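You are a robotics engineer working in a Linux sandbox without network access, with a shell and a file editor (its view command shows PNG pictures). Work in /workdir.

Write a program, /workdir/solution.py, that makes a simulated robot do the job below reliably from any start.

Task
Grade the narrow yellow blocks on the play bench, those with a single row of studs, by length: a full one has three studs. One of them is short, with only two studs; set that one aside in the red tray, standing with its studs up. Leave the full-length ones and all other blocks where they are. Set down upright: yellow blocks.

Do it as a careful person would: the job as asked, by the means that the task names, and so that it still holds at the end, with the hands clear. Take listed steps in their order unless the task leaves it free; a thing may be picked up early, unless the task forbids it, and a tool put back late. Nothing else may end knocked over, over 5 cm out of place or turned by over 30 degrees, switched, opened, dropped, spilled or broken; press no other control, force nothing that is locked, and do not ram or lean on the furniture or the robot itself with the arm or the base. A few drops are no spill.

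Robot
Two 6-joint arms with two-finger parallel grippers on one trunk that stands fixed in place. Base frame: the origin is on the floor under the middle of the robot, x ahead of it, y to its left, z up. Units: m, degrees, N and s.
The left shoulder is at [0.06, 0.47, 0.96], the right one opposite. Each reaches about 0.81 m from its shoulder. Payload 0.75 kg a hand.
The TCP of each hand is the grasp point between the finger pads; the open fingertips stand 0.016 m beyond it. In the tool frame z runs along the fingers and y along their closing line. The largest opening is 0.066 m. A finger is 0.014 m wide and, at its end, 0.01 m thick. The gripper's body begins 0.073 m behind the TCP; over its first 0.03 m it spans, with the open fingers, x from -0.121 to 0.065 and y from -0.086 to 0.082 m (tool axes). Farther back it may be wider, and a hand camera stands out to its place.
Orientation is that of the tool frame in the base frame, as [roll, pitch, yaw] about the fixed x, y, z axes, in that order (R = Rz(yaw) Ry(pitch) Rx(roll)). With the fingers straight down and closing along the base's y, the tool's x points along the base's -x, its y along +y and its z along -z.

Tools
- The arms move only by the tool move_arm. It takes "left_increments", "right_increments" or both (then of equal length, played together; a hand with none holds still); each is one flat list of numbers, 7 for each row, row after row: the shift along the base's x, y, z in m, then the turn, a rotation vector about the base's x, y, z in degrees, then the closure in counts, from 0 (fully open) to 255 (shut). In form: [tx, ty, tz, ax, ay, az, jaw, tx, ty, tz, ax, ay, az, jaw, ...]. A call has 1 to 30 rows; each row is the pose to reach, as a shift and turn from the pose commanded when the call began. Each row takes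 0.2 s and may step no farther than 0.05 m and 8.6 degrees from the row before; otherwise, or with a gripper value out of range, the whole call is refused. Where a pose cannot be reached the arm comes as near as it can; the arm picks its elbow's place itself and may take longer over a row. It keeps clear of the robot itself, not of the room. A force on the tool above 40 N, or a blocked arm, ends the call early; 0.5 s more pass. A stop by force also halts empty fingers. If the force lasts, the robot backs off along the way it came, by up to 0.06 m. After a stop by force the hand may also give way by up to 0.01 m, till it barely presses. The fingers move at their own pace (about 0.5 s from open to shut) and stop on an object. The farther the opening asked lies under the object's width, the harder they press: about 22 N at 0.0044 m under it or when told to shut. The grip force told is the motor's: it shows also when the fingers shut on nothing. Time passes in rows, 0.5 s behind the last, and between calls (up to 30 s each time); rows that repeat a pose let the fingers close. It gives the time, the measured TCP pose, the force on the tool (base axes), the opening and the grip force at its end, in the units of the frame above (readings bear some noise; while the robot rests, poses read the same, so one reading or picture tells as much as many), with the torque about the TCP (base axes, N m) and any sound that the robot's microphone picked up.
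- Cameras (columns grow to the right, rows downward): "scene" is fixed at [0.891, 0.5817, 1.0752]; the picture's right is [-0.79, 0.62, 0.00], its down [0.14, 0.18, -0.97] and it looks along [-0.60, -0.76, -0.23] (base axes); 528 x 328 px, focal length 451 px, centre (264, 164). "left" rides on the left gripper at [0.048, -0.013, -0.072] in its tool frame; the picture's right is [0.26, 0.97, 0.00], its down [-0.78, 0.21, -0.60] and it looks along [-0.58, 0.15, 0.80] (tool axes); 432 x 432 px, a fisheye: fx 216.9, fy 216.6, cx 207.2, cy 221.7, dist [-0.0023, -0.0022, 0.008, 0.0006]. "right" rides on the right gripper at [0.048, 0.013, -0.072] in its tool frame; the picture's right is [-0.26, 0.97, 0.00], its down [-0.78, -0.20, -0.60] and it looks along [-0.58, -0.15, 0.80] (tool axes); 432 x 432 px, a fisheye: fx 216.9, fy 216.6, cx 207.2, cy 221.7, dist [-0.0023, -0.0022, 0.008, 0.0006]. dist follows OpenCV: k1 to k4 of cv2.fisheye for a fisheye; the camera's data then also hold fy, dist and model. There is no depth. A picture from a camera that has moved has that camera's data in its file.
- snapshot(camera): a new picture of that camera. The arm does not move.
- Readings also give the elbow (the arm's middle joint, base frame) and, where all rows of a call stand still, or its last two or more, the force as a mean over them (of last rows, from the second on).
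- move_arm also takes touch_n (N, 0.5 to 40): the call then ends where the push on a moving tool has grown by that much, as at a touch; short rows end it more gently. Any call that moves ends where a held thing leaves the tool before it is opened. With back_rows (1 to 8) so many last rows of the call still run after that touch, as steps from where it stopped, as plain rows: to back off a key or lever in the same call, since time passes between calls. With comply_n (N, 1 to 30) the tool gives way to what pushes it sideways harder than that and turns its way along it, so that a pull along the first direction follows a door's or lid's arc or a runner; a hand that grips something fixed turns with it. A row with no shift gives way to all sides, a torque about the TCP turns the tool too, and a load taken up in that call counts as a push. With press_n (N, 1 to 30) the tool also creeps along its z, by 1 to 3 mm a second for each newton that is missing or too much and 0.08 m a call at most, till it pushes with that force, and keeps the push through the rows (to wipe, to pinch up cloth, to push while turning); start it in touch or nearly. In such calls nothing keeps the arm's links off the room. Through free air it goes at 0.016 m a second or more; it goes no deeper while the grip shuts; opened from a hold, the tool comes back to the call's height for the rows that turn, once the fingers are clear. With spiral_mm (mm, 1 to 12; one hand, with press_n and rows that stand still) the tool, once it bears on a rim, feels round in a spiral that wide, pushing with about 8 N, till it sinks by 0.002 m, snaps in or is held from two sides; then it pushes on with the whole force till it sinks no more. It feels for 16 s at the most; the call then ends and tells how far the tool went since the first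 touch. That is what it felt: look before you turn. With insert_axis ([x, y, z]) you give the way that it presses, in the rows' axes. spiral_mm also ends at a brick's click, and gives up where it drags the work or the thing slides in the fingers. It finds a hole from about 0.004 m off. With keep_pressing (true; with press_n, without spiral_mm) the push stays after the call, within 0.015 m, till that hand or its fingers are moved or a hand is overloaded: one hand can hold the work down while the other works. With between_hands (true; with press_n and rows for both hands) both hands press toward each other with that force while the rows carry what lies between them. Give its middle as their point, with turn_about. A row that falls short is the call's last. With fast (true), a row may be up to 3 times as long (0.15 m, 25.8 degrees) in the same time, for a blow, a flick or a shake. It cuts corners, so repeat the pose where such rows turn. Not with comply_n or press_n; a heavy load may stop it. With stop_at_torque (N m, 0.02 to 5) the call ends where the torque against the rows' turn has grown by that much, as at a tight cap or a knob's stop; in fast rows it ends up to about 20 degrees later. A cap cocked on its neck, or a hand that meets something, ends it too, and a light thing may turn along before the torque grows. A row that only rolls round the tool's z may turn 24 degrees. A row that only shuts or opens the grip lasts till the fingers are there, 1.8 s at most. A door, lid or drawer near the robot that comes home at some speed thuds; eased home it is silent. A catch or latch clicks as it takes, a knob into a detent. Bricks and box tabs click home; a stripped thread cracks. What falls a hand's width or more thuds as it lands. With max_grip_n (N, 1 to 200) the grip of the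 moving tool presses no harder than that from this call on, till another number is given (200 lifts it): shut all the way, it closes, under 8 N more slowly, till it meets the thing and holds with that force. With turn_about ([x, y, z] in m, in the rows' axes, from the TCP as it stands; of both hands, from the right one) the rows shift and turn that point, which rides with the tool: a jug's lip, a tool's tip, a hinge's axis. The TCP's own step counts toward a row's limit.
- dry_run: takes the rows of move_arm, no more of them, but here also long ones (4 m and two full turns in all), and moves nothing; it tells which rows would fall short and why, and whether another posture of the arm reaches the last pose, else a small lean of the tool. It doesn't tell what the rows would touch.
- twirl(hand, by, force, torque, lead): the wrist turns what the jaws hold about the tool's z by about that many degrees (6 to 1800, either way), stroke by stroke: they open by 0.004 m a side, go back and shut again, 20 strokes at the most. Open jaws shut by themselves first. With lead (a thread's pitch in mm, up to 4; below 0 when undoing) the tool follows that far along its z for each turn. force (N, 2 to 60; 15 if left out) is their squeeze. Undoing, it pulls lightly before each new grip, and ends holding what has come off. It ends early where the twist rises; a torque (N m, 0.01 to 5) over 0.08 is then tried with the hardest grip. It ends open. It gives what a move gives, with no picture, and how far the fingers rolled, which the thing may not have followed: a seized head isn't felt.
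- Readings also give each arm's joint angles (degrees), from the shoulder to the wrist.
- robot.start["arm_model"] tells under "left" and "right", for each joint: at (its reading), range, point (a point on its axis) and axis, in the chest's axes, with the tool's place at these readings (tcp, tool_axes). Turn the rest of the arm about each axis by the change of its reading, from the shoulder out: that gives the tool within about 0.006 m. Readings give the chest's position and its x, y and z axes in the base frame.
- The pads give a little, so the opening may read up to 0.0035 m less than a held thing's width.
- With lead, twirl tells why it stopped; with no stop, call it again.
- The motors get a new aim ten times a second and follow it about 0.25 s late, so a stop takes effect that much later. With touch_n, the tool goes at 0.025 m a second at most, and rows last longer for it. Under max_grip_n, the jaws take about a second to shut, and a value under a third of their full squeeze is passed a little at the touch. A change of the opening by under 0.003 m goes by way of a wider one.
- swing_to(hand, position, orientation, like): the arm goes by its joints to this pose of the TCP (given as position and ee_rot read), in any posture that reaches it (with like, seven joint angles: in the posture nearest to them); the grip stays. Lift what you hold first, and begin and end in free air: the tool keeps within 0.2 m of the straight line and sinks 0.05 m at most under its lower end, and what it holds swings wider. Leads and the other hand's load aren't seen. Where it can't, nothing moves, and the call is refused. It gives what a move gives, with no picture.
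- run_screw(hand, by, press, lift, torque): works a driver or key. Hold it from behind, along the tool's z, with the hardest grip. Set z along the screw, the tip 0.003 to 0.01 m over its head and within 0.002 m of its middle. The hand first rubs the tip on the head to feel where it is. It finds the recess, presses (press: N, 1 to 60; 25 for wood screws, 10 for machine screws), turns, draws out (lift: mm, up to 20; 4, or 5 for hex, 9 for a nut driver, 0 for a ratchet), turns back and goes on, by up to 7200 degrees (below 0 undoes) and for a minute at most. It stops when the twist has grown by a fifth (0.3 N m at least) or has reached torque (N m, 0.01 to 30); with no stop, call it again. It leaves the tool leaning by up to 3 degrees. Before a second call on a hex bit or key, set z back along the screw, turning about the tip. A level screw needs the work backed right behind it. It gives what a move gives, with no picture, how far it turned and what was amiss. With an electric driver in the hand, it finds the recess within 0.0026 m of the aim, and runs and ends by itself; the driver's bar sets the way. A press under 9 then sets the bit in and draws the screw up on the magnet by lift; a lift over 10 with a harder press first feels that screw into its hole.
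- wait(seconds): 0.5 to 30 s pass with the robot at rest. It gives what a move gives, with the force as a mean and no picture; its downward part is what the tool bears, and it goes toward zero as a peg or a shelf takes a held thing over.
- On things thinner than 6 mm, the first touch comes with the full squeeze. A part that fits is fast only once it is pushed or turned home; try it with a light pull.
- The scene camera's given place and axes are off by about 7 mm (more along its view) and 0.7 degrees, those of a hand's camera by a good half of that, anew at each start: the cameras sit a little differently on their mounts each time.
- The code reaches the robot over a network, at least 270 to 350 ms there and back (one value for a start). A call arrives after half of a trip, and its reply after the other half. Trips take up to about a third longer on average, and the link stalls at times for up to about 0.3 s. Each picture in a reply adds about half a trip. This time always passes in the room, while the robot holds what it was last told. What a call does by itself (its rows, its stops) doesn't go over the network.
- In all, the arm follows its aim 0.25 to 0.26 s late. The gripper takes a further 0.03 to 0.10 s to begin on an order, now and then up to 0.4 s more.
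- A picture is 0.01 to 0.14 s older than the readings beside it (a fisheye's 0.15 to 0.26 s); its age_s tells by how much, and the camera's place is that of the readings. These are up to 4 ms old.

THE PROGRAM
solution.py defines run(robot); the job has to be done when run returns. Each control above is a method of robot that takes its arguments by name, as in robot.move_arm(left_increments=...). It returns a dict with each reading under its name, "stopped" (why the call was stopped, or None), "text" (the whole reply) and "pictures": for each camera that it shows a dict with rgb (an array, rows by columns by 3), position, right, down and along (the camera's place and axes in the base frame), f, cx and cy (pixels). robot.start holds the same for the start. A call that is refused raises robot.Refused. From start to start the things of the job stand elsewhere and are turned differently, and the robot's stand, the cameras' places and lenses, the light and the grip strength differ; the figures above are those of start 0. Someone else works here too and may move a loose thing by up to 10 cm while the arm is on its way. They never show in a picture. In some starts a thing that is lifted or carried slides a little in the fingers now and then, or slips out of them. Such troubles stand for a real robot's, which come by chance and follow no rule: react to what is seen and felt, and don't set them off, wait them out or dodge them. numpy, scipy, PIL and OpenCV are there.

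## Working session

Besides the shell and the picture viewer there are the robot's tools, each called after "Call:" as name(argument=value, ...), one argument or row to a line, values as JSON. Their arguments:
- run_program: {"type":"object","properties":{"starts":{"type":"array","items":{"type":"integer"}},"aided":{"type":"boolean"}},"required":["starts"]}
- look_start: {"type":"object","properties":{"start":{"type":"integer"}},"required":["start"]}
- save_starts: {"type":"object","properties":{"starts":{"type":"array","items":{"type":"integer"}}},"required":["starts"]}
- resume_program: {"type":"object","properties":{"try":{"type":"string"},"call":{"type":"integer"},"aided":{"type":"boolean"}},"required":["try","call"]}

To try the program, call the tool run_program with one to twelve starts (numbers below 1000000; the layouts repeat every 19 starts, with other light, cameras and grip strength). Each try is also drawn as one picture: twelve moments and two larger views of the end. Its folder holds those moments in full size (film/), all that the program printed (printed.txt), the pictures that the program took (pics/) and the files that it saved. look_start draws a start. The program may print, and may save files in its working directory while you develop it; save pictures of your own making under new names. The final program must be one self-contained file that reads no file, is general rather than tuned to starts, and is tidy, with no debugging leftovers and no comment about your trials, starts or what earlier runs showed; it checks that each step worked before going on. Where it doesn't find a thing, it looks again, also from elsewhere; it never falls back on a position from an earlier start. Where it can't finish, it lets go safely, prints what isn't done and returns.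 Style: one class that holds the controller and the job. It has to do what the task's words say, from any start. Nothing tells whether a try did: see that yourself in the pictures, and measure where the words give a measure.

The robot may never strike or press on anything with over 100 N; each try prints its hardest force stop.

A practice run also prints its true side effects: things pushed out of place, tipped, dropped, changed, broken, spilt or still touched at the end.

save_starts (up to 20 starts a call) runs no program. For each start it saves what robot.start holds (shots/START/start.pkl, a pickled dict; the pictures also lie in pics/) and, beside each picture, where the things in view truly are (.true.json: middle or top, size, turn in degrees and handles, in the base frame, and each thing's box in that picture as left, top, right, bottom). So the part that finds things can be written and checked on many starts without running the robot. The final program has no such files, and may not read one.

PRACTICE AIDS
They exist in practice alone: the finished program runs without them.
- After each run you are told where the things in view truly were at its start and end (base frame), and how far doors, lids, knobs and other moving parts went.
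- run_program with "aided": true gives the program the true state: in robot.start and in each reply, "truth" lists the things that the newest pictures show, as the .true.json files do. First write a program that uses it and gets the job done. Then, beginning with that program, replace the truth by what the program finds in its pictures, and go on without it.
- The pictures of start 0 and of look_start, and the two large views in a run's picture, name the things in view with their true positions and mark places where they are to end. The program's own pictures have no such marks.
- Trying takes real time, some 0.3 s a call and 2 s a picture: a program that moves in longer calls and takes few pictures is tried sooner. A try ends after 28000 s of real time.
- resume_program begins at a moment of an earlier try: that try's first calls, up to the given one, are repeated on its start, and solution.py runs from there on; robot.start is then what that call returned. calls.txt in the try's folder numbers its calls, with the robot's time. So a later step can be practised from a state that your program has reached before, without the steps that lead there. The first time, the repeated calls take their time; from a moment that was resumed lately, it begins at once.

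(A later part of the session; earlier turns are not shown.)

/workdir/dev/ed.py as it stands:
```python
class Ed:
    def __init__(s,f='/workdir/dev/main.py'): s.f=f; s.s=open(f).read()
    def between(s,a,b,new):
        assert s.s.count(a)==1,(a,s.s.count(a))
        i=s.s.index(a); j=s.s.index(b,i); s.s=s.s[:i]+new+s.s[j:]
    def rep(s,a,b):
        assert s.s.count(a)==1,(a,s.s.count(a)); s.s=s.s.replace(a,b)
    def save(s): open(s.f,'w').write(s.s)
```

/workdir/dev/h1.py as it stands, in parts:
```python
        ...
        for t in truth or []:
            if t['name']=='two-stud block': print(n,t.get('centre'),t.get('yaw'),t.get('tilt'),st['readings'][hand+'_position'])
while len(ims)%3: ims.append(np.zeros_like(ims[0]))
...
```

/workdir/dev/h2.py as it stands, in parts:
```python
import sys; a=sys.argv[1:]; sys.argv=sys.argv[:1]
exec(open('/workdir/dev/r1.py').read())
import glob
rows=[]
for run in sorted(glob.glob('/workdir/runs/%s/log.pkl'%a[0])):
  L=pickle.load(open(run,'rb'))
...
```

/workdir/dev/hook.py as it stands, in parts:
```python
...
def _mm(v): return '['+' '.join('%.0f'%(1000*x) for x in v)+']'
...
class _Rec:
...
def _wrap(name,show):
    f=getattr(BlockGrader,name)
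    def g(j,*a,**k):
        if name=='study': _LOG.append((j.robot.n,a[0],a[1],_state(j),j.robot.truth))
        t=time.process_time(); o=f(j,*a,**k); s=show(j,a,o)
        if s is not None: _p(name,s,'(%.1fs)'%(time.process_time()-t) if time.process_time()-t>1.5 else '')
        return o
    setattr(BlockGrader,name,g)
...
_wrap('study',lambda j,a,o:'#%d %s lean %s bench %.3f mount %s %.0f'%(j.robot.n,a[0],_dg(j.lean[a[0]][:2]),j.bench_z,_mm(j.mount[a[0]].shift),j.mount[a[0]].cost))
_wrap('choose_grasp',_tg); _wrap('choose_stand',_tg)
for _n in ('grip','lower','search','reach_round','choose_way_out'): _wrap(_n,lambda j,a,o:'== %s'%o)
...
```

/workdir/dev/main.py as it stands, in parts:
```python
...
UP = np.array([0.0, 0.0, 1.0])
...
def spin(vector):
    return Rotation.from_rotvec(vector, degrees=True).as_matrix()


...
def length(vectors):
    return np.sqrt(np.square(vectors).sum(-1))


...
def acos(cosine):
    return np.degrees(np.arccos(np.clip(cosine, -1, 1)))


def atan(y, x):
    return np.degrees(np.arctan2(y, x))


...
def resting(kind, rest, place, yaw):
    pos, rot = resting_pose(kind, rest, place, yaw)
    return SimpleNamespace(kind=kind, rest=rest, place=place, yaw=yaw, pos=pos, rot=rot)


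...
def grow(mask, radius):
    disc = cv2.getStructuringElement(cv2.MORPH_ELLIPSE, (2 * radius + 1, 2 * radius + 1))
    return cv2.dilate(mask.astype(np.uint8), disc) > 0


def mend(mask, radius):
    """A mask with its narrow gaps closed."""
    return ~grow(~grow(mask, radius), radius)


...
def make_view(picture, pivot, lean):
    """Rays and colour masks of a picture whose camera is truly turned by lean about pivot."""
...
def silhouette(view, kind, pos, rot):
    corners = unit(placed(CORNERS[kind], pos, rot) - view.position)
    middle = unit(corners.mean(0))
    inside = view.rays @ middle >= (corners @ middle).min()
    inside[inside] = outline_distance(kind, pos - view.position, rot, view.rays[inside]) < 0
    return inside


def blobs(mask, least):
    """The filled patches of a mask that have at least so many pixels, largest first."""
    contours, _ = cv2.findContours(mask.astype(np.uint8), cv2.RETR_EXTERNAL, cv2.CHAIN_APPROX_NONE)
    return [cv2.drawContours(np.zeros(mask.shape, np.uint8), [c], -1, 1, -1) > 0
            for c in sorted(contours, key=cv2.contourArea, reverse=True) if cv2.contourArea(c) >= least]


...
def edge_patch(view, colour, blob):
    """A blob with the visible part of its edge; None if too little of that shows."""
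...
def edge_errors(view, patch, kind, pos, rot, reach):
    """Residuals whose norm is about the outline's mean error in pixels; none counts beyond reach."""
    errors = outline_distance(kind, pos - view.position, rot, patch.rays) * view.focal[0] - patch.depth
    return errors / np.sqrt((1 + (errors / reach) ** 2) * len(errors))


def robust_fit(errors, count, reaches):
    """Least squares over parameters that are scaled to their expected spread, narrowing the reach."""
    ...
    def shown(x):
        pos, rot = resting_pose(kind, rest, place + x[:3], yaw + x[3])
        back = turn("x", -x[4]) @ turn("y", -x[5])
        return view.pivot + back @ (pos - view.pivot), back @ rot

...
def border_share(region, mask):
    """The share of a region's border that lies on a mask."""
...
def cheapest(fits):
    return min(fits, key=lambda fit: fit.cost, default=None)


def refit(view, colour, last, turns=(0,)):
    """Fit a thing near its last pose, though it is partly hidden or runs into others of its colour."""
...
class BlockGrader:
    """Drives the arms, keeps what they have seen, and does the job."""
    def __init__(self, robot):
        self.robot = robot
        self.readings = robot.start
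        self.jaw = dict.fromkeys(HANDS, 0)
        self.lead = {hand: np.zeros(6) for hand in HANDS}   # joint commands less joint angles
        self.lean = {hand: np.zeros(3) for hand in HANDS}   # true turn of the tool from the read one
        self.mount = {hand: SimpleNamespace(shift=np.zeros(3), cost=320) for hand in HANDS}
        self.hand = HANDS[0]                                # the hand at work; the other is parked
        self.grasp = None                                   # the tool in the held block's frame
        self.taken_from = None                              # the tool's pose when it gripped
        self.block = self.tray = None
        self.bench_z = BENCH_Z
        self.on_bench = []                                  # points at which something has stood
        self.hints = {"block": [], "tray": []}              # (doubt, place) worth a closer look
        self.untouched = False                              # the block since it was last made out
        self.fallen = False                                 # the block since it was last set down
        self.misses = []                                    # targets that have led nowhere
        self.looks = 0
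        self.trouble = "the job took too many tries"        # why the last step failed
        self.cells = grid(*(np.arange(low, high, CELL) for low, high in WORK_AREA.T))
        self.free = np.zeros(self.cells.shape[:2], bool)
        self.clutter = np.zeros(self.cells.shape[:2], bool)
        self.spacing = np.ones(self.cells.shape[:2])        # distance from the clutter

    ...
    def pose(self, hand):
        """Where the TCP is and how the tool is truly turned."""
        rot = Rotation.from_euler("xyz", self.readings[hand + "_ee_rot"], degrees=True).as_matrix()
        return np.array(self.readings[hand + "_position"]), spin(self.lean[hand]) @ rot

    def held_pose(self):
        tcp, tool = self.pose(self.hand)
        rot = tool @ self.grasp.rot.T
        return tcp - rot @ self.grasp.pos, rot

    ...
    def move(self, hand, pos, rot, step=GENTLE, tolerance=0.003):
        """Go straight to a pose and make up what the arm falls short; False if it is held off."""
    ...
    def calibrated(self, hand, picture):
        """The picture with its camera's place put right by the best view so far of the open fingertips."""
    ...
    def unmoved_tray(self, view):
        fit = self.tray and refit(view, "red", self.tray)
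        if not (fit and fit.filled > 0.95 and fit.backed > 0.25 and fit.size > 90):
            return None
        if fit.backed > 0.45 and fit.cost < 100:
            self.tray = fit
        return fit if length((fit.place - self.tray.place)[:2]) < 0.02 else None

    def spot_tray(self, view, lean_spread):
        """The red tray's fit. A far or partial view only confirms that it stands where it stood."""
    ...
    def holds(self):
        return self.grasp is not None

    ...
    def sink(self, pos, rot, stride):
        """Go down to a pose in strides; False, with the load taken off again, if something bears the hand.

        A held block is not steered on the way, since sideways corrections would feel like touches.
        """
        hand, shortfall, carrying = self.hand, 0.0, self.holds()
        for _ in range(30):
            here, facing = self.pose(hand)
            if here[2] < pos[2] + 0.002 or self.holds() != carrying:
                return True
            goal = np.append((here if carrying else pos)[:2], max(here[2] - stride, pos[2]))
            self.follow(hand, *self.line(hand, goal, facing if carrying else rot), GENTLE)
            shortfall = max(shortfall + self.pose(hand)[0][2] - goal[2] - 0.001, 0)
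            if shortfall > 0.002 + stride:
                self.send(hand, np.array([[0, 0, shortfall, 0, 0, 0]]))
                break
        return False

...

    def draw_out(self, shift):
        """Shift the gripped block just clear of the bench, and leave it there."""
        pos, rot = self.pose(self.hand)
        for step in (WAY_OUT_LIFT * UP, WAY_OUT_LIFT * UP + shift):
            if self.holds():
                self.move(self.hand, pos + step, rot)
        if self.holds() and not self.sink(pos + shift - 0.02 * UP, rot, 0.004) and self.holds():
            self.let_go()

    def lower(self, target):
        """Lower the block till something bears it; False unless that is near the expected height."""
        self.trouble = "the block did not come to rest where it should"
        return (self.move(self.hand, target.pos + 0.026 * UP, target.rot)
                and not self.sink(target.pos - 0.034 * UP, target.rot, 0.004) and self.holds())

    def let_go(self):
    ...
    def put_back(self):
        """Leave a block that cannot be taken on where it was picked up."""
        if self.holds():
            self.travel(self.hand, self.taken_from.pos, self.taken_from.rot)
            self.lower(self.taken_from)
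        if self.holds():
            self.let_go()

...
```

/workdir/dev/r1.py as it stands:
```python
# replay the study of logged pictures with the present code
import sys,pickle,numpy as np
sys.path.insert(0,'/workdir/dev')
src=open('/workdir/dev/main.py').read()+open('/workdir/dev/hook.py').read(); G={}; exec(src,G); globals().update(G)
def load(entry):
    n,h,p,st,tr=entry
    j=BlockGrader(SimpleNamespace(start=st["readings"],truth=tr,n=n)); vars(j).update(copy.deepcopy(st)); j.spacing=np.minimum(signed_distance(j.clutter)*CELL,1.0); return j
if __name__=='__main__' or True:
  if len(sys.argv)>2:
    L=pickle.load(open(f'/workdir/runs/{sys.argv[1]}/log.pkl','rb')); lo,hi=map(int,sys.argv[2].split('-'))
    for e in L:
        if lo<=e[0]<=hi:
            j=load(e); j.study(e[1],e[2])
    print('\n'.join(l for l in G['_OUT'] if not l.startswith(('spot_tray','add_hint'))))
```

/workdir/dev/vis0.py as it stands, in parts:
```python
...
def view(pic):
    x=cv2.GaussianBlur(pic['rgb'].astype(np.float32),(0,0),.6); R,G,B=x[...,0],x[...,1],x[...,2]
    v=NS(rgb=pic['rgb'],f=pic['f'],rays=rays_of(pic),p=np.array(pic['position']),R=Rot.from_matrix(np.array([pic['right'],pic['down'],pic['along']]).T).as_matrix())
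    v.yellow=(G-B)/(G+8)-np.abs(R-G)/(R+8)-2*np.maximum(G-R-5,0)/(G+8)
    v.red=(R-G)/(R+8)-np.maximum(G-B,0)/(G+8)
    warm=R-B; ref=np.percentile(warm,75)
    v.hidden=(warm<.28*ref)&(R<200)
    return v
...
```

View /workdir/dev/v.png

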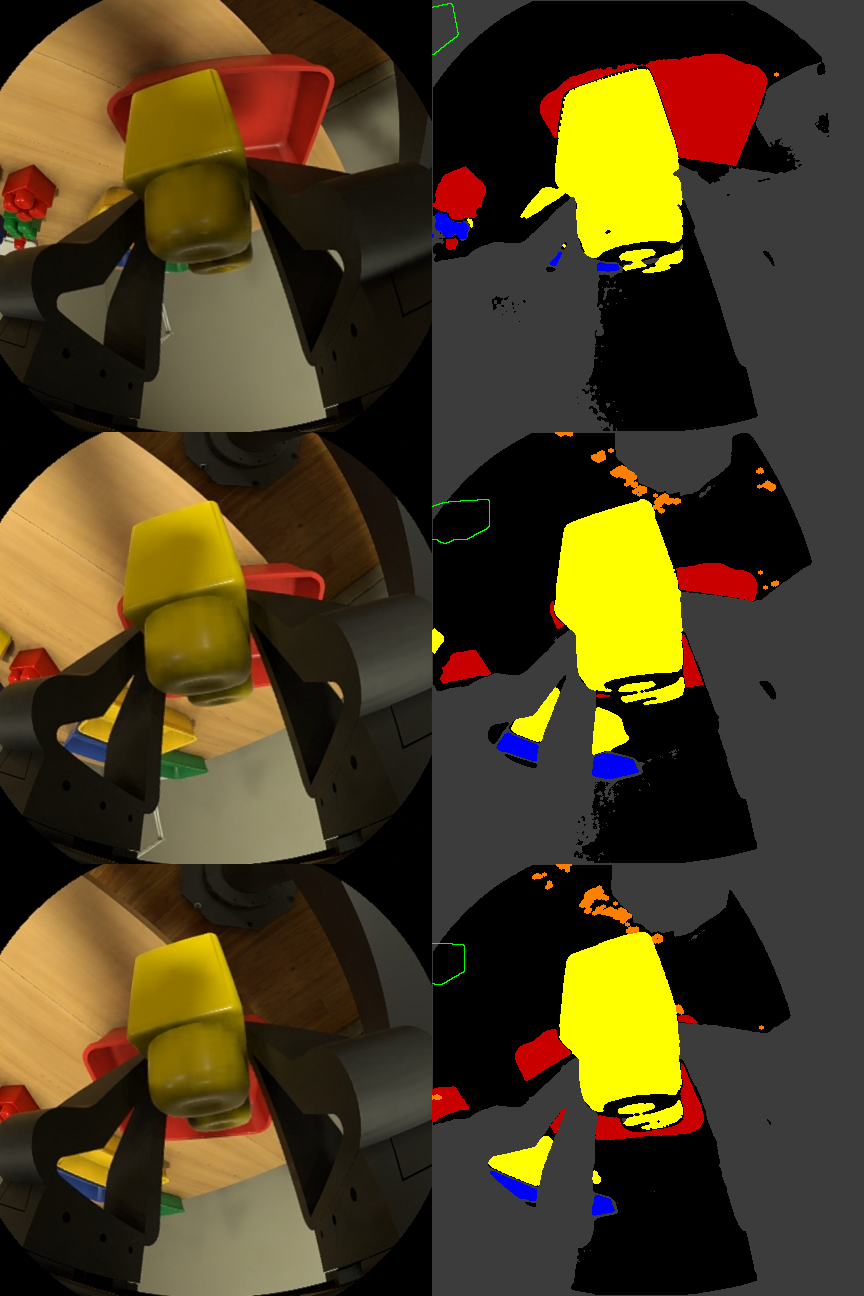

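```bash
cd /workdir; export OMP_NUM_THREADS=1; ls runs/*/log.pkl | wc -l; ls runs/*/log.pkl | cut -d/ -f2 | cut -d_ -f1 | uniq -c | tr '\n' ' '; cat > dev/h3.py <<'E'
import sys; a=sys.argv[1:]; sys.argv=sys.argv[:1]
exec(open('/workdir/dev/r1.py').read())
import glob,time
def fit_hold(view, tool, pos, rot):
    drawn = silhouette(view, "short", pos, rot)
    blob = max(blobs(view.mask["yellow"], 2000), key=lambda blob: (blob & drawn).sum(), default=None)
    patch = blob is not None and edge_patch(view, "yellow", blob)
    if not patch:
        return None
    spread=np.array([0.01,0.002,0.01,20])
    def slid(x):
        swing = spin(tool[:, 1] * x[3])
        return view.pivot + swing @ (pos - view.pivot) + tool @ x[:3], swing @ rot
    fits=[]
    for swing in (0,-40,40):
        s0=np.array([0,0,0,swing])
        scaled,cost=robust_fit(lambda s,reach: 8*edge_errors(view,patch,'short',*slid(s0+s*spread),reach),4,(40,10,3))
        x=s0+scaled*spread; fits.append((cost-scaled[3]**2+(x[3]/spread[3])**2,x))
    cost,x=min(fits,key=lambda f:f[0])
    p,r=slid(x); drawn=silhouette(view,'short',p,r)
    both=(drawn&patch.blob&patch.known).sum()
    return SimpleNamespace(pos=p,rot=r,x=x,cost=cost,all=[round(f[0]) for f in fits],overlap=both/max(((drawn|patch.blob)&patch.known).sum(),1),filled=both/max((drawn&patch.known).sum(),1))
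for run in sorted(glob.glob('/workdir/runs/%s/log.pkl'%a[0])):
  L=pickle.load(open(run,'rb'))
  for e in L:
    if e[3]['grasp'] is None: continue
    j=load(e); pic=j.calibrated(e[1],e[2]); tcp,tool=j.pose(e[1]); v=make_view(pic,tcp,j.lean[e[1]])
    t0=time.process_time(); f=fit_hold(v,tool,*j.held_pose()); dt=time.process_time()-t0
    t=sorted([t for t in e[4] or [] if t['name']=='two-stud block'],key=lambda t:length(np.array(t['centre'])-tcp))
    s='none'
    if f:
        s='x %s %4.0f c%s o%.2f f%.2f'%(G['_mm'](f.x[:3]),f.x[3],f.all,f.overlap,f.filled)
        if t:
            c=f.pos+f.rot[:,2]*0.029; p,r=j.held_pose(); c0=p+r[:,2]*.029
            s+=' err %s was %s tilt %.0f/%s was %.0f'%(G['_mm'](c-t[0]['centre']),G['_mm'](c0-t[0]['centre']),acos(f.rot[2,2]),t[0]['tilt'],acos(r[2,2]))
    print(run.split('/')[-2][:3]+run.split('start')[-1][:-8].rjust(5),e[0],'w%.0f'%(1000*j.grasp.width),s)
E
python dev/h3.py '019_start1023' | awk 'NR%2==1 || NR>24'
```

```text
77
      1 002       4 003       1 004       3 005       2 006      10 008       9 009       8 010       5 011       3 012       3 013       4 014       6 015       6 017      12 019 019 1023 19 w33 x [3 -0 6]    4 c[204, 283, 407] o0.91 f0.95 err [-0 4 -1] was [-1 4 5] tilt 4/2 was 2
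019 1023 23 w33 x [3 -0 6]    3 c[184, 285, 381] o0.94 f0.96 err [2 2 -3] was [3 4 4] tilt 24/23 was 21
019 1023 27 w33 x [5 -2 -23]  -12 c[295, 311, 333] o0.73 f0.74 err [-1 -4 26] was [4 3 4] tilt 10/24 was 22
019 1023 31 w33 x [3 -0 6]    3 c[140, 259, 140] o0.94 f0.95 err [2 3 -2] was [3 5 5] tilt 24/23 was 21
019 1023 35 w33 x [3 -0 6]    3 c[152, 268, 152] o0.94 f0.95 err [1 2 -2] was [2 4 4] tilt 25/24 was 22
019 1023 39 w33 x [4 -0 6]    3 c[230, 230, 368] o0.77 f0.97 err [2 2 -3] was [3 4 4] tilt 24/23 was 22
019 1023 43 w33 x [6 -1 0]   -8 c[226, 261, 282] o0.89 f0.96 err [-0 -2 5] was [5 0 5] tilt 21/30 was 29
019 1023 47 w33 x [5 -0 15]    3 c[85, 178, 85] o0.94 f0.99 err [1 0 -1] was [3 2 14] tilt 25/23 was 22
019 1023 51 w33 x [7 -0 21]    1 c[33, 134, 203] o0.97 f1.00 err [-1 4 -2] was [-4 -0 19] tilt 2/3 was 3
019 1023 55 w33 x [14 1 20]  -21 c[166, 150, 166] o0.89 f0.94 err [-2 -4 -2] was [3 6 19] tilt 1/22 was 22
019 1023 59 w33 x [7 -0 21]    1 c[40, 136, 214] o0.97 f0.98 err [2 2 -2] was [4 5 19] tilt 22/22 was 21
019 1023 63 w33 x [7 -0 21]    1 c[41, 137, 41] o0.95 f0.99 err [0 4 -1] was [-4 -0 21] tilt 2/2 was 2
019 1023 67 w33 x [7 -0 21]    1 c[72, 165, 238] o0.97 f0.99 err [2 2 -2] was [3 5 20] tilt 22/21 was 21
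019 1023 69 w33 x [7 -0 21]    1 c[29, 141, 213] o0.98 f0.99 err [1 2 -2] was [3 6 20] tilt 22/22 was 21
019 1023 71 w33 x [8 -0 28]   -1 c[243, 43, 290] o0.97 f1.00 err [-3 3 -5] was [0 -4 23] tilt 3/3 was 2
019 1023 74 w33 x [8 -0 28]   -1 c[33, 33, 298] o0.98 f1.00 err [-3 2 -5] was [-2 -4 23] tilt 1/1 was 0
019 1023 79 w33 x [2 -0 40]  -25 c[289, 289, 343] o0.82 f0.88 err [-4 3 -10] was [1 -14 27] tilt 25/54 was 1
019 1023 82 w33 x [4 -0 45]  -21 c[346, 286, 338] o0.83 f0.89 err [-4 4 -9] was [0 -13 32] tilt 22/53 was 1
019 1023 87 w33 x [3 0 38]  -51 c[316, 174, 315] o0.91 f0.92 err [-3 2 -4] was [1 -13 31] tilt 51/51 was 0
019 1023 90 w33 x [4 -0 44]  -21 c[276, 277, 339] o0.83 f0.89 err [-4 4 -9] was [1 -13 31] tilt 21/51 was 0
019 1023 126 w58 x [-1 -3 18]  -35 c[117, 117, 267] o0.95 f0.97 err [2 4 -1] was [4 -2 25] tilt 90/94 was 90
019 1023 129 w58 x [-3 -3 22]  -27 c[161, 162, 240] o0.92 f0.98 err [2 4 -5] was [3 -1 24] tilt 90/94 was 90
019 1023 135 w58 x [3 -3 13]   -7 c[148, 148, 148] o0.95 f0.98 err [1 3 -1] was [-4 3 14] tilt 93/106 was 93
019 1023 137 w58 x [3 -4 14]   -7 c[150, 150, 150] o0.95 f0.99 err [2 3 -1] was [-3 3 14] tilt 90/103 was 90
019 1023 175 w58 x [1 -2 1]    0 c[236, 236, 236] o0.84 f0.92 err [-2 -1 -2] was [0 -0 -2] tilt 90/91 was 90
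019 1023 178 w58 x [1 -2 0]    0 c[217, 217, 217] o0.87 f0.91 err [-2 -0 -2] was [-0 0 -2] tilt 90/91 was 90
019 1023 209 w58 x [-0 -1 3]    5 c[82, 82, 163] o0.95 f1.00 err [-6 4 -7] was [-6 1 -5] tilt 88/88 was 88
019 1023 212 w58 x [1 -2 2]   16 c[95, 83, 181] o0.97 f0.99 err [-8 8 -3] was [-6 1 -5] tilt 90/89 was 90
019 1023 249 w33 x [-3 3 5]   -0 c[25, 126, 63] o0.98 f0.99 err [7 -0 -4] was [3 -0 1] tilt 32/31 was 32
019 1023 251 w33 x [3 1 0]   -0 c[30, 30, 243] o0.98 f0.99 err [2 2 2] was [3 -1 1] tilt 4/3 was 3
```

```bash
cd /workdir; export OMP_NUM_THREADS=1; cat > dev/h3.py <<'E'
import sys; a=sys.argv[1:]; sys.argv=sys.argv[:1]
exec(open('/workdir/dev/r1.py').read())
import glob,time
def fit_hold(view, tool, pos, rot):
    drawn = silhouette(view, "short", pos, rot)
    blob = max(blobs(view.mask["yellow"], 2000), key=lambda blob: (blob & drawn).sum(), default=None)
    patch = blob is not None and edge_patch(view, "yellow", blob)
    if not patch:
        return None
    def slid(x):
        swing = spin(tool[:, 1] * x[3])
        return view.pivot + swing @ (pos - view.pivot) + tool @ x[:3], swing @ rot
    def errors(x, reach):
        return 8 * edge_errors(view, patch, "short", *slid(x), reach)
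    guesses=[np.append(-drop*tool[2]*[1,0,1],swing) for drop in np.arange(0,0.041,0.008) for swing in range(-60,61,12)]
    spread=np.array([0.006,0.002,0.006,8])
    fits=[]
    for guess in sorted(guesses,key=lambda x:length(errors(x,20)))[:4]:
        scaled,cost=robust_fit(lambda s,reach: errors(guess+s*spread,reach),4,(15,R))
        x=guess+scaled*spread
        p,r=slid(x); drawn=silhouette(view,'short',p,r)
        both=(drawn&patch.blob&patch.known).sum()
        fits.append(SimpleNamespace(pos=p,rot=r,x=x,cost=cost,overlap=both/max(((drawn|patch.blob)&patch.known).sum(),1),filled=both/max((drawn&patch.known).sum(),1)))
    f=max(fits,key=lambda f:f.overlap); f.all=[round(g.cost) for g in fits]
    return f
R=float(a[1]) if len(a)>1 else 5
out=[]
for run in sorted(glob.glob('/workdir/runs/%s/log.pkl'%a[0])):
  L=pickle.load(open(run,'rb'))
  for e in L:
    try:
        if e[3]['grasp'] is None: continue
        j=load(e); pic=j.calibrated(e[1],e[2]); tcp,tool=j.pose(e[1]); v=make_view(pic,tcp,j.lean[e[1]])
    except Exception as ex: break
    t0=time.process_time(); f=fit_hold(v,tool,*j.held_pose()); dt=time.process_time()-t0
    t=sorted([t for t in e[4] or [] if t['name']=='two-stud block'],key=lambda t:length(np.array(t['centre'])-tcp))
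    s='none'
    if f:
        s='x %s %4.0f c%.0f o%.2f f%.2f'%(G['_mm'](f.x[:3]),f.x[3],f.cost,f.overlap,f.filled)
        if t:
            c=f.pos+f.rot[:,2]*0.029; p,r=j.held_pose(); c0=p+r[:,2]*.029
            s+=' err %s was %s tilt %.0f/%s was %.0f'%(G['_mm'](c-t[0]['centre']),G['_mm'](c0-t[0]['centre']),acos(f.rot[2,2]),t[0]['tilt'],acos(r[2,2]))
    print(run.split('/')[-2][:3]+run.split('start')[-1][:-8].rjust(5),e[0],'w%.0f'%(1000*j.grasp.width),s,'%.1fs'%dt)
E
python dev/h3.py '019_start1023' | awk 'NR%2==1 || NR>24'
```

```text
019 1023 19 w33 x [3 -0 6]    4 c506 o0.91 f0.95 err [-0 4 -1] was [-1 4 5] tilt 4/2 was 2 0.5s
019 1023 23 w33 x [3 -1 7]    3 c427 o0.94 f0.96 err [2 2 -3] was [3 4 4] tilt 24/23 was 21 0.4s
019 1023 27 w33 x [4 0 14]   17 c688 o0.74 f0.98 err [3 3 -10] was [4 3 4] tilt 39/24 was 22 0.4s
019 1023 31 w33 x [3 -0 15]   17 c430 o0.88 f0.98 err [2 4 -11] was [3 5 5] tilt 38/23 was 21 0.5s
019 1023 35 w33 x [4 0 15]   18 c434 o0.88 f0.98 err [2 4 -11] was [2 4 4] tilt 39/24 was 22 0.5s
019 1023 39 w33 x [4 0 12]   16 c611 o0.70 f0.97 err [2 3 -8] was [3 4 4] tilt 37/23 was 22 0.3s
019 1023 43 w33 x [15 -2 6]   56 c584 o0.89 f0.94 err [-8 -4 -3] was [5 0 5] tilt 85/30 was 29 0.4s
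019 1023 47 w33 x [5 -1 15]    3 c188 o0.94 f0.99 err [1 0 -1] was [3 2 14] tilt 25/23 was 22 0.3s
019 1023 51 w33 x [7 -0 21]    1 c41 o0.97 f1.00 err [-1 4 -2] was [-4 -0 19] tilt 2/3 was 3 0.3s
019 1023 55 w33 x [8 0 20]    0 c39 o0.97 f0.98 err [1 2 -2] was [3 6 19] tilt 22/22 was 22 0.3s
019 1023 59 w33 x [7 -0 21]    1 c53 o0.97 f0.98 err [2 2 -3] was [4 5 19] tilt 22/22 was 21 0.2s
019 1023 63 w33 x [13 0 22]  -20 c236 o0.89 f0.97 err [-4 -0 -4] was [-4 -0 21] tilt 23/2 was 2 0.3s
019 1023 67 w33 x [7 -0 21]    1 c118 o0.97 f0.99 err [2 2 -2] was [3 5 20] tilt 22/21 was 21 0.2s
019 1023 69 w33 x [7 -0 21]    1 c34 o0.98 f0.99 err [1 2 -2] was [3 6 20] tilt 22/22 was 21 0.3s
019 1023 71 w33 x [8 -0 28]   -1 c83 o0.97 f1.00 err [-3 3 -5] was [0 -4 23] tilt 3/3 was 2 0.4s
019 1023 74 w33 x [8 -0 28]   -1 c30 o0.98 f1.00 err [-3 2 -5] was [-2 -4 23] tilt 1/1 was 0 0.3s
019 1023 79 w33 x [-0 0 36]  -53 c457 o0.90 f0.92 err [-4 2 -5] was [1 -14 27] tilt 53/54 was 1 0.2s
019 1023 82 w33 x [2 -0 39]  -52 c444 o0.91 f0.92 err [-3 2 -4] was [0 -13 32] tilt 52/53 was 1 0.2s
019 1023 87 w33 x [3 0 39]  -51 c384 o0.91 f0.92 err [-3 2 -4] was [1 -13 31] tilt 51/51 was 0 0.2s
019 1023 90 w33 x [3 0 39]  -51 c430 o0.91 f0.92 err [-3 2 -4] was [1 -13 31] tilt 51/51 was 0 0.2s
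019 1023 126 w58 x [-1 -3 19]  -33 c176 o0.95 f0.98 err [2 4 -2] was [4 -2 25] tilt 90/94 was 90 0.3s
019 1023 129 w58 x [-3 -3 22]  -27 c211 o0.92 f0.98 err [2 4 -5] was [3 -1 24] tilt 90/94 was 90 0.2s
019 1023 135 w58 x [3 -3 13]   -7 c238 o0.95 f0.98 err [1 3 -1] was [-4 3 14] tilt 93/106 was 93 0.2s
019 1023 137 w58 x [3 -4 14]   -7 c238 o0.95 f0.98 err [2 3 -1] was [-3 3 14] tilt 90/103 was 90 0.2s
019 1023 175 w58 x [1 -2 1]    0 c551 o0.84 f0.92 err [-1 -1 -2] was [0 -0 -2] tilt 90/91 was 90 0.2s
019 1023 178 w58 x [1 -2 0]    0 c507 o0.87 f0.91 err [-2 -0 -2] was [-0 0 -2] tilt 90/91 was 90 0.2s
019 1023 209 w58 x [1 -1 2]   17 c88 o0.97 f0.99 err [-7 8 -4] was [-6 1 -5] tilt 88/88 was 88 0.2s
019 1023 212 w58 x [1 -2 2]   17 c113 o0.97 f0.99 err [-8 8 -3] was [-6 1 -5] tilt 90/89 was 90 0.2s
019 1023 249 w33 x [-3 3 5]   -0 c30 o0.98 f0.99 err [7 -0 -4] was [3 -0 1] tilt 32/31 was 32 0.3s
019 1023 251 w33 x [3 1 1]   -0 c36 o0.98 f0.99 err [2 2 2] was [3 -1 1] tilt 4/3 was 3 0.2s
```

```bash
cd /workdir; export OMP_NUM_THREADS=1; cat > dev/h4.py <<'E'
# gather the looks taken while holding
import pickle,glob
out=[]
for run in sorted(glob.glob('/workdir/runs/01[0-9]*/log.pkl')):
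    try: L=pickle.load(open(run,'rb'))
    except Exception as ex: print(run,ex); continue
    for e in L:
        if e[3].get('grasp') is not None and 'mount' in e[3] and hasattr(e[3]['mount'][e[1]],'shift') and e[4]:
            st={k:e[3][k] for k in ('readings','lean','mount','hand','grasp','tray','block','bench_z')}
            out.append((run.split('/')[-2].replace('start',''),e[0],e[1],e[2],st,[t for t in e[4] if t['name'] in('two-stud block','tray red')]))
print(len(out)); pickle.dump(out,open('/workdir/dev/held.pkl','wb'))
E
python dev/h4.py; cat > dev/h3.py <<'E'
import sys; a=sys.argv[1:]; sys.argv=sys.argv[:1]
exec(open('/workdir/dev/r1.py').read())
import glob,time
def fit_hold(view, tool, pos, rot):
    drawn = silhouette(view, "short", pos, rot)
    blob = max(blobs(mend(view.mask["yellow"],M), 2000), key=lambda blob: (blob & drawn).sum(), default=None)
    patch = blob is not None and edge_patch(view, "yellow", blob)
    if not patch:
        return None
    def slid(x):
        swing = spin(tool[:, 1] * x[3])
        return view.pivot + swing @ (pos - view.pivot) + tool @ x[:3], swing @ rot
    def errors(x, reach):
        return 8 * edge_errors(view, patch, "short", *slid(x), reach)
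    spread=np.array([0.004,0.001,0.004,S])
    fits=[]
    for swing in (0,-25,25,-50,50):
        guess=min((np.append(-drop*tool[2]*[1,0,1],swing) for drop in np.arange(0,0.041,0.005)),key=lambda x:length(errors(x,20)))
        scaled,cost=robust_fit(lambda s,reach: errors(guess+s*spread,reach),4,(15,R))
        x=guess+scaled*spread
        p,r=slid(x); drawn=silhouette(view,'short',p,r)
        both=(drawn&patch.blob&patch.known).sum()
        fits.append(SimpleNamespace(pos=p,rot=r,x=x,cost=cost,overlap=both/max(((drawn|patch.blob)&patch.known).sum(),1),filled=both/max((drawn&patch.known).sum(),1)))
    return fits
R,M,S=float(a[0]),int(a[1]),float(a[2])
res=[]
for run,n,h,p,st,tr in pickle.load(open('/workdir/dev/held.pkl','rb')):
    j=BlockGrader(SimpleNamespace(start=st['readings'])); vars(j).update(st)
    pic=j.calibrated(h,p); tcp,tool=j.pose(h); v=make_view(pic,tcp,j.lean[h])
    t=sorted([t for t in tr if t['name']=='two-stud block'],key=lambda t:length(np.array(t['centre'])-tcp))
    if not t or length(np.array(t[0]['centre'])-tcp)>.07: continue
    res.append((run,n,j.grasp.width,j.held_pose(),t[0],fit_hold(v,tool,*j.held_pose())))
pickle.dump(res,open('/workdir/dev/held_%s.pkl'%'_'.join(a),'wb'))
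E
(python dev/h3.py 5 1 3 & python dev/h3.py 5 5 3; wait) 2>&1 | tail -5
cat > dev/h5.py <<'E'
import sys,pickle,numpy as np
sys.path.insert(0,'/workdir/dev')
from main import *
res=pickle.load(open('/workdir/dev/held_%s.pkl'%sys.argv[1],'rb')); show=len(sys.argv)>2
for K,T in ((600,.88),(600,.9),(600,.92),(1200,.9),(400,.9)):
    E=[];rej=0
    for run,n,w,(p0,r0),t,fits in res:
        f=fits and max(fits,key=lambda f:f.overlap-abs(f.x[3])/K)
        ok=bool(f) and f.overlap>T
        p,r=(f.pos,f.rot) if ok else (p0,r0); rej+=not ok
        def er(p,r): return 1000*(p+r[:,2]*.029-t['centre'])[2], abs(acos(r[2,2])-t['tilt']), abs((atan(r[1,0],r[0,0])-t['yaw']+90)%180-90)
        E.append(er(p,r)+er(p0,r0))
        e=E[-1]
        if show and (K,T)==(600,.9) and (abs(e[0])>9 or e[1]>9 or (ok and abs(f.x[3])>8)): print(run,n,'w%.0f'%(w*1000),ok,f and (np.round(f.x*[1e3,1e3,1e3,1]),round(f.overlap,2)),np.round(e))
    E=np.array(E)
    print(K,T,'n',len(E),'rejected',rej,'|dz|>9: %d (was %d)'%((abs(E[:,0])>9).sum(),(abs(E[:,3])>9).sum()),'tilt>9: %d (was %d)'%((E[:,1]>9).sum(),(E[:,4]>9).sum()),'median tilt %.1f was %.1f'%(np.median(E[:,1]),np.median(E[:,4])),'median dz %.1f was %.1f'%(np.median(E[:,0]),np.median(E[:,3])))
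E
python dev/h5.py 5_1_3;  python dev/h5.py 5_5_3 v
```

```text
/workdir/runs/010_start10/log.pkl Ran out of input
/workdir/runs/010_start11/log.pkl Ran out of input
/workdir/runs/010_start15/log.pkl Ran out of input
/workdir/runs/010_start16/log.pkl Ran out of input
/workdir/runs/010_start17/log.pkl Ran out of input
/workdir/runs/010_start18/log.pkl Ran out of input
/workdir/runs/010_start3/log.pkl Ran out of input
/workdir/runs/010_start6/log.pkl Ran out of input
221
600 0.88 n 221 rejected 42 |dz|>9: 2 (was 27) tilt>9: 6 (was 17) median tilt 0.9 was 1.5 median dz -0.9 was 1.0
600 0.9 n 221 rejected 52 |dz|>9: 2 (was 27) tilt>9: 4 (was 17) median tilt 0.9 was 1.5 median dz -0.9 was 1.0
600 0.92 n 221 rejected 67 |dz|>9: 6 (was 27) tilt>9: 8 (was 17) median tilt 0.9 was 1.5 median dz -0.8 was 1.0
1200 0.9 n 221 rejected 51 |dz|>9: 1 (was 27) tilt>9: 4 (was 17) median tilt 0.9 was 1.5 median dz -0.9 was 1.0
400 0.9 n 221 rejected 55 |dz|>9: 4 (was 27) tilt>9: 6 (was 17) median tilt 0.9 was 1.5 median dz -0.8 was 1.0
600 0.88 n 221 rejected 44 |dz|>9: 6 (was 27) tilt>9: 8 (was 17) median tilt 0.9 was 1.5 median dz -0.9 was 1.0
014_10 49 w33 True (array([-5.,  0.,  3., 11.]), np.float64(0.92)) [  7. 166.   5.  12. 170.   5.]
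014_10 51 w33 False (array([-7.,  0.,  5.,  1.]), np.float64(0.9)) [ 11. 176.   4.  11. 176.   4.]
015_3 116 w33 True (array([15., -4., 12., -6.]), np.float64(0.97)) [-9.  0. 18. -8.  6. 28.]
015_5 50 w61 True (array([-3.,  0.,  4., 10.]), np.float64(0.97)) [2. 0. 2. 3. 8. 2.]
015_5 53 w61 True (array([-4.,  0.,  5., 10.]), np.float64(0.96)) [ 1.  0.  2.  1. 10.  2.]
015_8 190 w33 True (array([12., -0.,  7., -8.]), np.float64(0.98)) [-5.  2.  2. -7. 10.  2.]
015_8 192 w33 True (array([12.,  0.,  7., -9.]), np.float64(0.98)) [-7.  1.  3. -8.  9.  3.]
017_14 22 w61 True (array([  9.,  -2.,   5., -12.]), np.float64(0.98)) [-1.  1.  2.  8. 11.  2.]
017_4 21 w61 True (array([  1.,   3.,  -8., -10.]), np.float64(0.95)) [-4.  2.  2. -5.  3.  2.]
017_4 86 w61 True (array([-4.,  1.,  7., -9.]), np.float64(0.98)) [1. 1. 1. 8. 9. 1.]
017_4 88 w61 True (array([ -2.,   1.,   6., -10.]), np.float64(0.99)) [0. 0. 1. 8. 9. 1.]
017_9 74 w58 True (array([ 6., -3.,  7., 33.]), np.float64(0.91)) [ 4.  2.  3. -2.  2. 57.]
017_9 77 w58 True (array([ 6., -3.,  8., 34.]), np.float64(0.93)) [ 3.  1.  4. -2.  1. 16.]
017_9 213 w33 True (array([ 5.,  2.,  9., -9.]), np.float64(0.99)) [ 3.  1.  3.  7. 10.  4.]
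019_1023 39 w33 True (array([  4.,   1.,  -8., -62.]), np.float64(0.91)) [12. 18.  1.  4.  1.  1.]
019_1023 49 w33 False (array([ 5., -0., 16.,  2.]), np.float64(0.77)) [14.  1.  1. 14.  1.  1.]
019_1023 79 w33 False (array([ -0.,   0.,  36., -53.]), np.float64(0.84)) [27. 53.  2. 27. 53.  2.]
019_1023 82 w33 False (array([  3.,  -0.,  39., -52.]), np.float64(0.9)) [32. 52.  3. 32. 52.  3.]
019_1023 87 w33 False (array([  3.,   1.,  38., -50.]), np.float64(0.87)) [31. 51.  3. 31. 51.  3.]
019_1023 90 w33 False (array([  3.,   0.,  38., -51.]), np.float64(0.9)) [31. 51.  4. 31. 51.  4.]
019_1023 126 w58 True (array([ -1.,  -3.,  19., -34.]), np.float64(0.95)) [-2.  4.  1. 25.  4.  1.]
019_1023 129 w58 True (array([ -2.,  -3.,  21., -29.]), np.float64(0.92)) [-5.  4.  1. 24.  4.  1.]
019_1023 135 w58 True (array([ 3., -3., 14., -4.]), np.float64(0.94)) [-1. 13.  1. 14. 13.  1.]
019_1023 137 w58 True (array([ 3., -4., 15., -4.]), np.float64(0.94)) [-1. 13.  1. 14. 13.  1.]
019_1026 120 w58 True (array([-4., -2.,  2., 17.]), np.float64(0.94)) [ 3.  1. 36.  4.  1.  5.]
019_1026 153 w33 True (array([ 11.,  -2.,   7., -11.]), np.float64(0.94)) [-0.  1.  1. -0.  9.  1.]
019_1026 156 w33 True (array([  9.,  -2.,   9., -14.]), np.float64(0.96)) [-0.  0.  1.  2. 14.  1.]
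600 0.9 n 221 rejected 57 |dz|>9: 8 (was 27) tilt>9: 9 (was 17) median tilt 0.9 was 1.5 median dz -0.9 was 1.0
600 0.92 n 221 rejected 72 |dz|>9: 8 (was 27) tilt>9: 8 (was 17) median tilt 0.9 was 1.5 median dz -0.9 was 1.0
1200 0.9 n 221 rejected 56 |dz|>9: 7 (was 27) tilt>9: 9 (was 17) median tilt 0.9 was 1.5 median dz -0.8 was 1.0
400 0.9 n 221 rejected 58 |dz|>9: 7 (was 27) tilt>9: 8 (was 17) median tilt 0.9 was 1.5 median dz -0.9 was 1.0
```

```bash
cd /workdir; export OMP_NUM_THREADS=1; python dev/h5.py 5_1_3 v | sed 's/np.float64//; s/array//' | head -40
```

```text
600 0.88 n 221 rejected 42 |dz|>9: 2 (was 27) tilt>9: 6 (was 17) median tilt 0.9 was 1.5 median dz -0.9 was 1.0
014_10 49 w33 True (([-5.,  0.,  4., 11.]), (0.92)) [  7. 166.   5.  12. 170.   5.]
014_10 51 w33 False (([-7.,  0.,  5.,  0.]), (0.9)) [ 11. 176.   4.  11. 176.   4.]
015_3 116 w33 True (([15., -4., 12., -6.]), (0.97)) [-9.  0. 18. -8.  6. 28.]
015_5 50 w61 True (([-3.,  0.,  4., 10.]), (0.97)) [2. 1. 2. 3. 8. 2.]
015_5 53 w61 True (([-4.,  0.,  5., 10.]), (0.96)) [ 1.  1.  2.  1. 10.  2.]
015_8 190 w33 True (([12., -0.,  7., -8.]), (0.98)) [-5.  2.  2. -7. 10.  2.]
015_8 192 w33 True (([12.,  0.,  7., -8.]), (0.97)) [-7.  1.  3. -8.  9.  3.]
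017_14 22 w61 True (([  9.,  -2.,   6., -12.]), (0.98)) [-1.  1.  2.  8. 11.  2.]
017_4 86 w61 True (([-4.,  1.,  8., -8.]), (0.99)) [0. 1. 1. 8. 9. 1.]
017_4 88 w61 True (([ -2.,   1.,   6., -10.]), (0.99)) [0. 0. 1. 8. 9. 1.]
017_9 74 w58 True (([ 6., -3.,  7., 33.]), (0.92)) [ 4.  2.  3. -2.  2. 57.]
017_9 213 w33 True (([ 5.,  2.,  9., -9.]), (0.99)) [ 3.  1.  3.  7. 10.  4.]
019_1023 79 w33 True (([ -0.,   0.,  36., -53.]), (0.9)) [-5.  1.  3. 27. 53.  2.]
019_1023 82 w33 True (([  3.,  -0.,  39., -52.]), (0.91)) [-4.  1.  4. 32. 52.  3.]
019_1023 87 w33 True (([  3.,   0.,  38., -50.]), (0.91)) [-4.  0.  3. 31. 51.  3.]
019_1023 90 w33 True (([  3.,   0.,  38., -51.]), (0.91)) [-4.  0.  4. 31. 51.  4.]
019_1023 126 w58 True (([ -1.,  -3.,  18., -34.]), (0.95)) [-2.  4.  1. 25.  4.  1.]
019_1023 129 w58 True (([ -3.,  -3.,  22., -27.]), (0.92)) [-5.  4.  1. 24.  4.  1.]
019_1023 135 w58 True (([ 3., -3., 14., -4.]), (0.94)) [-1. 13.  1. 14. 13.  1.]
019_1023 137 w58 True (([ 3., -4., 15., -4.]), (0.95)) [-1. 13.  1. 14. 13.  1.]
019_1026 120 w58 True (([-4., -3.,  2., 17.]), (0.96)) [ 3.  1. 36.  4.  1.  5.]
019_1026 153 w33 True (([ 11.,  -2.,   7., -11.]), (0.95)) [-0.  1.  1. -0.  9.  1.]
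019_1026 156 w33 True (([  9.,  -2.,  10., -14.]), (0.98)) [-0.  0.  1.  2. 14.  1.]
600 0.9 n 221 rejected 52 |dz|>9: 2 (was 27) tilt>9: 4 (was 17) median tilt 0.9 was 1.5 median dz -0.9 was 1.0
600 0.92 n 221 rejected 67 |dz|>9: 6 (was 27) tilt>9: 8 (was 17) median tilt 0.9 was 1.5 median dz -0.8 was 1.0
1200 0.9 n 221 rejected 51 |dz|>9: 1 (was 27) tilt>9: 4 (was 17) median tilt 0.9 was 1.5 median dz -0.9 was 1.0
400 0.9 n 221 rejected 55 |dz|>9: 4 (was 27) tilt>9: 6 (was 17) median tilt 0.9 was 1.5 median dz -0.8 was 1.0
```

```bash
cd /workdir; export OMP_NUM_THREADS=1; cp dev/main.py dev/main_v6.py; cat > dev/e10.py <<'E'
import sys; sys.path.insert(0,'/workdir/dev')
from ed import Ed
e=Ed()
e.rep('''    x = scaled * spread
    drawn = silhouette(view, kind, *shown(x))
    both = (drawn & patch.blob & patch.known).sum()
    return SimpleNamespace(
        **vars(resting(kind, rest, place + x[:3], yaw + x[3])), shown=shown(x),
        lean=np.append(x[4:], 0), cost=cost, size=np.sqrt(drawn.sum()), blob=patch.blob,
        overlap=both / max(((drawn | patch.blob) & patch.known).sum(), 1),
        filled=both / max((drawn & patch.known).sum(), 1), backed=border_share(grow(drawn, 3), patch.open))

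''','''    x = scaled * spread
    drawn = silhouette(view, kind, *shown(x))
    return SimpleNamespace(
        **vars(resting(kind, rest, place + x[:3], yaw + x[3])), shown=shown(x),
        lean=np.append(x[4:], 0), cost=cost, size=np.sqrt(drawn.sum()),
        overlap=share(drawn & patch.blob, (drawn | patch.blob) & patch.known),
        filled=share(patch.blob, drawn & patch.known), backed=border_share(grow(drawn, 3), patch.open))


def fit_hold(view, tool, pos, rot):
    """The pose of a held block that may have slid along the pads or swung between them; None if unclear."""
    expected = silhouette(view, "short", pos, rot)
    blob = max(blobs(view.mask["yellow"], 2000), key=lambda blob: share(blob, expected), default=None)
    patch = blob is not None and edge_patch(view, "yellow", blob)
    if not patch:
        return None

    def slid(x):
        swing = spin(tool[:, 1] * x[3])
        return view.pivot + swing @ (pos - view.pivot) + tool @ x[:3], swing @ rot

    def errors(x, reach):
        return 8 * edge_errors(view, patch, "short", *slid(x), reach)

    def settle(swing):
        guess = min((np.append(-drop * tool[2] * [1, 0, 1], swing) for drop in np.linspace(0, 0.04, 9)),
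                    key=lambda x: length(errors(x, 20)))
        spread = np.array([0.004, 0.001, 0.004, 3])
        x = guess + spread * robust_fit(lambda scaled, reach: errors(guess + spread * scaled, reach), 4, (15, 5))[0]
        drawn = silhouette(view, "short", *slid(x))
        overlap = share(drawn & blob, (drawn | blob) & patch.known)
        return SimpleNamespace(pose=slid(x), overlap=overlap, cost=abs(x[3]) / 800 - overlap)
    fit = cheapest(settle(swing) for swing in (0, -25, 25, -50, 50))
    return fit.pose if fit.overlap > 0.9 else None


def share(mask, region):
    """The share of a region that lies on a mask."""
    return (mask & region).sum() / max(region.sum(), 1)

''')
e.rep('''        view = make_view(picture, pivot, self.lean[hand])
        tray = self.spot_tray(view, 3.0)
''','''        view = make_view(picture, pivot, self.lean[hand])
        if self.grasp:
            self.watch_hold(view)
        tray = self.spot_tray(view, 3.0)
''')
e.rep('''    def behind_tray(self, view):
''','''    def watch_hold(self, view):
        """Note how the held block now sits in the fingers, and that it hides what is behind it."""
        tcp, tool = self.pose(self.hand)
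        pos, rot = fit_hold(view, tool, *self.held_pose()) or self.held_pose()
        self.grasp = SimpleNamespace(pos=(tcp - pos) @ rot, rot=rot.T @ tool, width=self.grasp.width)
        view.mask["hidden"] = grow(view.mask["hidden"] | silhouette(view, "short", pos, rot), 3)

    def behind_tray(self, view):
''')
e.save()
E
python dev/e10.py; grep -n '\.blob' dev/main.py; cat > dev/h6.py <<'E'
import sys; a=sys.argv[1:]; sys.argv=sys.argv[:1]
exec(open('/workdir/dev/r1.py').read())
rng=np.random.default_rng(0); res=[]
for k,(run,n,h,p,st,tr) in enumerate(pickle.load(open('/workdir/dev/held.pkl','rb'))):
    if k%2!=int(a[0]): continue
    j=BlockGrader(SimpleNamespace(start=st['readings'])); vars(j).update(st)
    t=[t for t in tr if t['name']=='tray red']
    tcp,tool=j.pose(h)
    if not t or length((tcp-j.tray.place)[:2])>0.15: continue
    pic=j.calibrated(h,p); v=make_view(pic,tcp,j.lean[h]); c=np.array((t[0].get('top') or t[0]['centre'])[:2])
    def F(last):
        f=refit(v,'red',last); return f and (f.filled,f.backed,f.size,f.cost,f.overlap,length((f.place-last.place)[:2]),length(f.place[:2]-c),length(last.place[:2]-c))
    old=F(j.tray); j.watch_hold(v); new=F(j.tray); fake=[]
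    for i in range(4):
        ang=rng.uniform(0,6.28); d=rng.uniform(.04,.1)
        fake.append(F(resting('tray','upright',j.tray.place+d*np.array([np.cos(ang),np.sin(ang),0]),j.tray.yaw+rng.uniform(-10,10))))
    res.append((run,n,old,new,fake))
pickle.dump(res,open('/workdir/dev/tr%s.pkl'%a[0],'wb'))
E
(python dev/h6.py 0 & python dev/h6.py 1; wait) 2>&1 | tail; cat > dev/h7.py <<'E'
import pickle,numpy as np
res=sum((pickle.load(open('/workdir/dev/tr%d.pkl'%i,'rb')) for i in (0,1)),[])
for T,B in ((.95,.25),(.92,.25),(.9,.25),(.85,.25),(.9,.15),(.8,.25)):
    ok=lambda f: bool(f) and f[0]>T and f[1]>B and f[2]>90
    conf=lambda f: ok(f) and (f[1]>.45 and f[3]<100 or f[5]<.02)
    fk=[f for r in res for f in r[4]]
    print(T,B,'n',len(res),'old',sum(conf(r[2]) for r in res),'new',sum(conf(r[3]) for r in res),'fake wrongly taken',sum(conf(f) and (f[6] if f[1]>.45 and f[3]<100 else f[7])>.025 for f in fk),'of',len(fk))
for r in sorted(res,key=lambda r:r[:2]):
    f=r[3]
    if not(f and f[0]>.95 and f[1]>.25 and f[2]>90): print(r[0],r[1],f and np.round(f,2).tolist())
E
python dev/h7.py
```

```text
430:        overlap=share(drawn & patch.blob, (drawn | patch.blob) & patch.known),
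431:        filled=share(patch.blob, drawn & patch.known), backed=border_share(grow(drawn, 3), patch.open))
0.95 0.25 n 116 old 92 new 102 fake wrongly taken 1 of 464
0.92 0.25 n 116 old 98 new 103 fake wrongly taken 2 of 464
0.9 0.25 n 116 old 101 new 105 fake wrongly taken 5 of 464
0.85 0.25 n 116 old 103 new 106 fake wrongly taken 7 of 464
0.9 0.15 n 116 old 102 new 111 fake wrongly taken 8 of 464
0.8 0.25 n 116 old 106 new 106 fake wrongly taken 9 of 464
015_5 45 [1.0, 0.18, 201.43, 11.69, 1.0, 0.02, 0.0, 0.01]
017_14 132 [0.97, 0.19, 127.75, 3.63, 0.96, 0.01, 0.01, 0.0]
017_14 134 [0.93, 0.28, 153.08, 8.33, 0.92, 0.02, 0.02, 0.0]
017_14 140 [0.94, 0.2, 126.85, 3.14, 0.93, 0.01, 0.01, 0.0]
019_1021 20 [1.0, 0.24, 124.25, 5.28, 0.97, 0.0, 0.0, 0.0]
019_1023 19 [0.94, 0.53, 154.19, 113.55, 0.92, 0.01, 0.01, 0.0]
019_1023 23 [1.0, 0.25, 144.19, 20.22, 0.98, 0.01, 0.01, 0.0]
019_1023 25 [0.89, 0.25, 139.99, 92.3, 0.87, 0.0, 0.0, 0.0]
019_1023 31 [1.0, 0.22, 143.98, 19.23, 0.97, 0.01, 0.01, 0.0]
019_1023 33 [0.89, 0.24, 140.09, 95.55, 0.87, 0.0, 0.0, 0.0]
019_1023 45 [0.91, 0.42, 143.69, 70.36, 0.89, 0.0, 0.0, 0.0]
019_1023 55 [0.91, 0.5, 137.99, 91.73, 0.89, 0.0, 0.0, 0.0]
```

```bash
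cd /workdir; export OMP_NUM_THREADS=1; cat > dev/e11.py <<'E'
import sys; sys.path.insert(0,'/workdir/dev')
from ed import Ed
e=Ed()
e.rep('''        if not (fit and fit.filled > 0.95 and fit.backed > 0.25 and fit.size > 90):
            return None
        if fit.backed > 0.45 and fit.cost < 100:
''','''        if not (fit and fit.filled > 0.92 and fit.backed > 0.18 and fit.size > 90):
            return None
        if fit.filled > 0.95 and fit.backed > 0.45 and fit.cost < 100:
''')
e.rep('''        return (self.move(self.hand, target.pos + 0.026 * UP, target.rot)
                and not self.sink(target.pos - 0.034 * UP, target.rot, 0.004) and self.holds())
''','''        above = target.pos + 0.026 * UP
        self.move(self.hand, above, target.rot)
        miss = self.pose(self.hand)[0] - above
        return length(miss[:2]) < 0.008 and miss[2] < 0.006 and self.touch_down(target.pos, target.rot)
''')
e.rep('''    def draw_out(self, shift):
''','''    def touch_down(self, pos, rot):
        """Sink toward a pose, and a little past it, till something bears the held block."""
        return self.holds() and not self.sink(pos - 0.034 * UP, rot, 0.004) and self.holds()

    def draw_out(self, shift):
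''')
e.rep('''        if self.holds() and not self.sink(pos + shift - 0.02 * UP, rot, 0.004) and self.holds():
''','''        if self.touch_down(pos + shift, rot):
''')
e.rep('''            self.lower(self.taken_from)
''','''            self.touch_down(self.taken_from.pos, self.taken_from.rot)
''')
e.rep('''        for _ in range(30):
            here, facing = self.pose(hand)
''','''        for _ in range(50):
            here, facing = self.pose(hand)
''')
e.save()
h=Ed('/workdir/dev/hook.py')
h.rep("_wrap('choose_grasp',_tg)","""def _hold(j,a,o):
    p,r=j.held_pose(); t=sorted([t for t in j.robot.truth or [] if t['name']=='two-stud block'],key=lambda t:length(np.array(t['centre'])-p))
    return _mm(j.grasp.pos)+' tilt %.0f'%acos(r[2,2])+(' ERR %s true tilt %s'%(_mm(p+.029*r[:,2]-t[0]['centre']),t[0]['tilt']) if t else '')
_wrap('watch_hold',_hold)
_wrap('choose_grasp',_tg)""")
h.save()
E
python dev/e11.py; cat dev/main.py dev/hook.py > solution.py; python -c "import solution"
```

```text
(no output)
```

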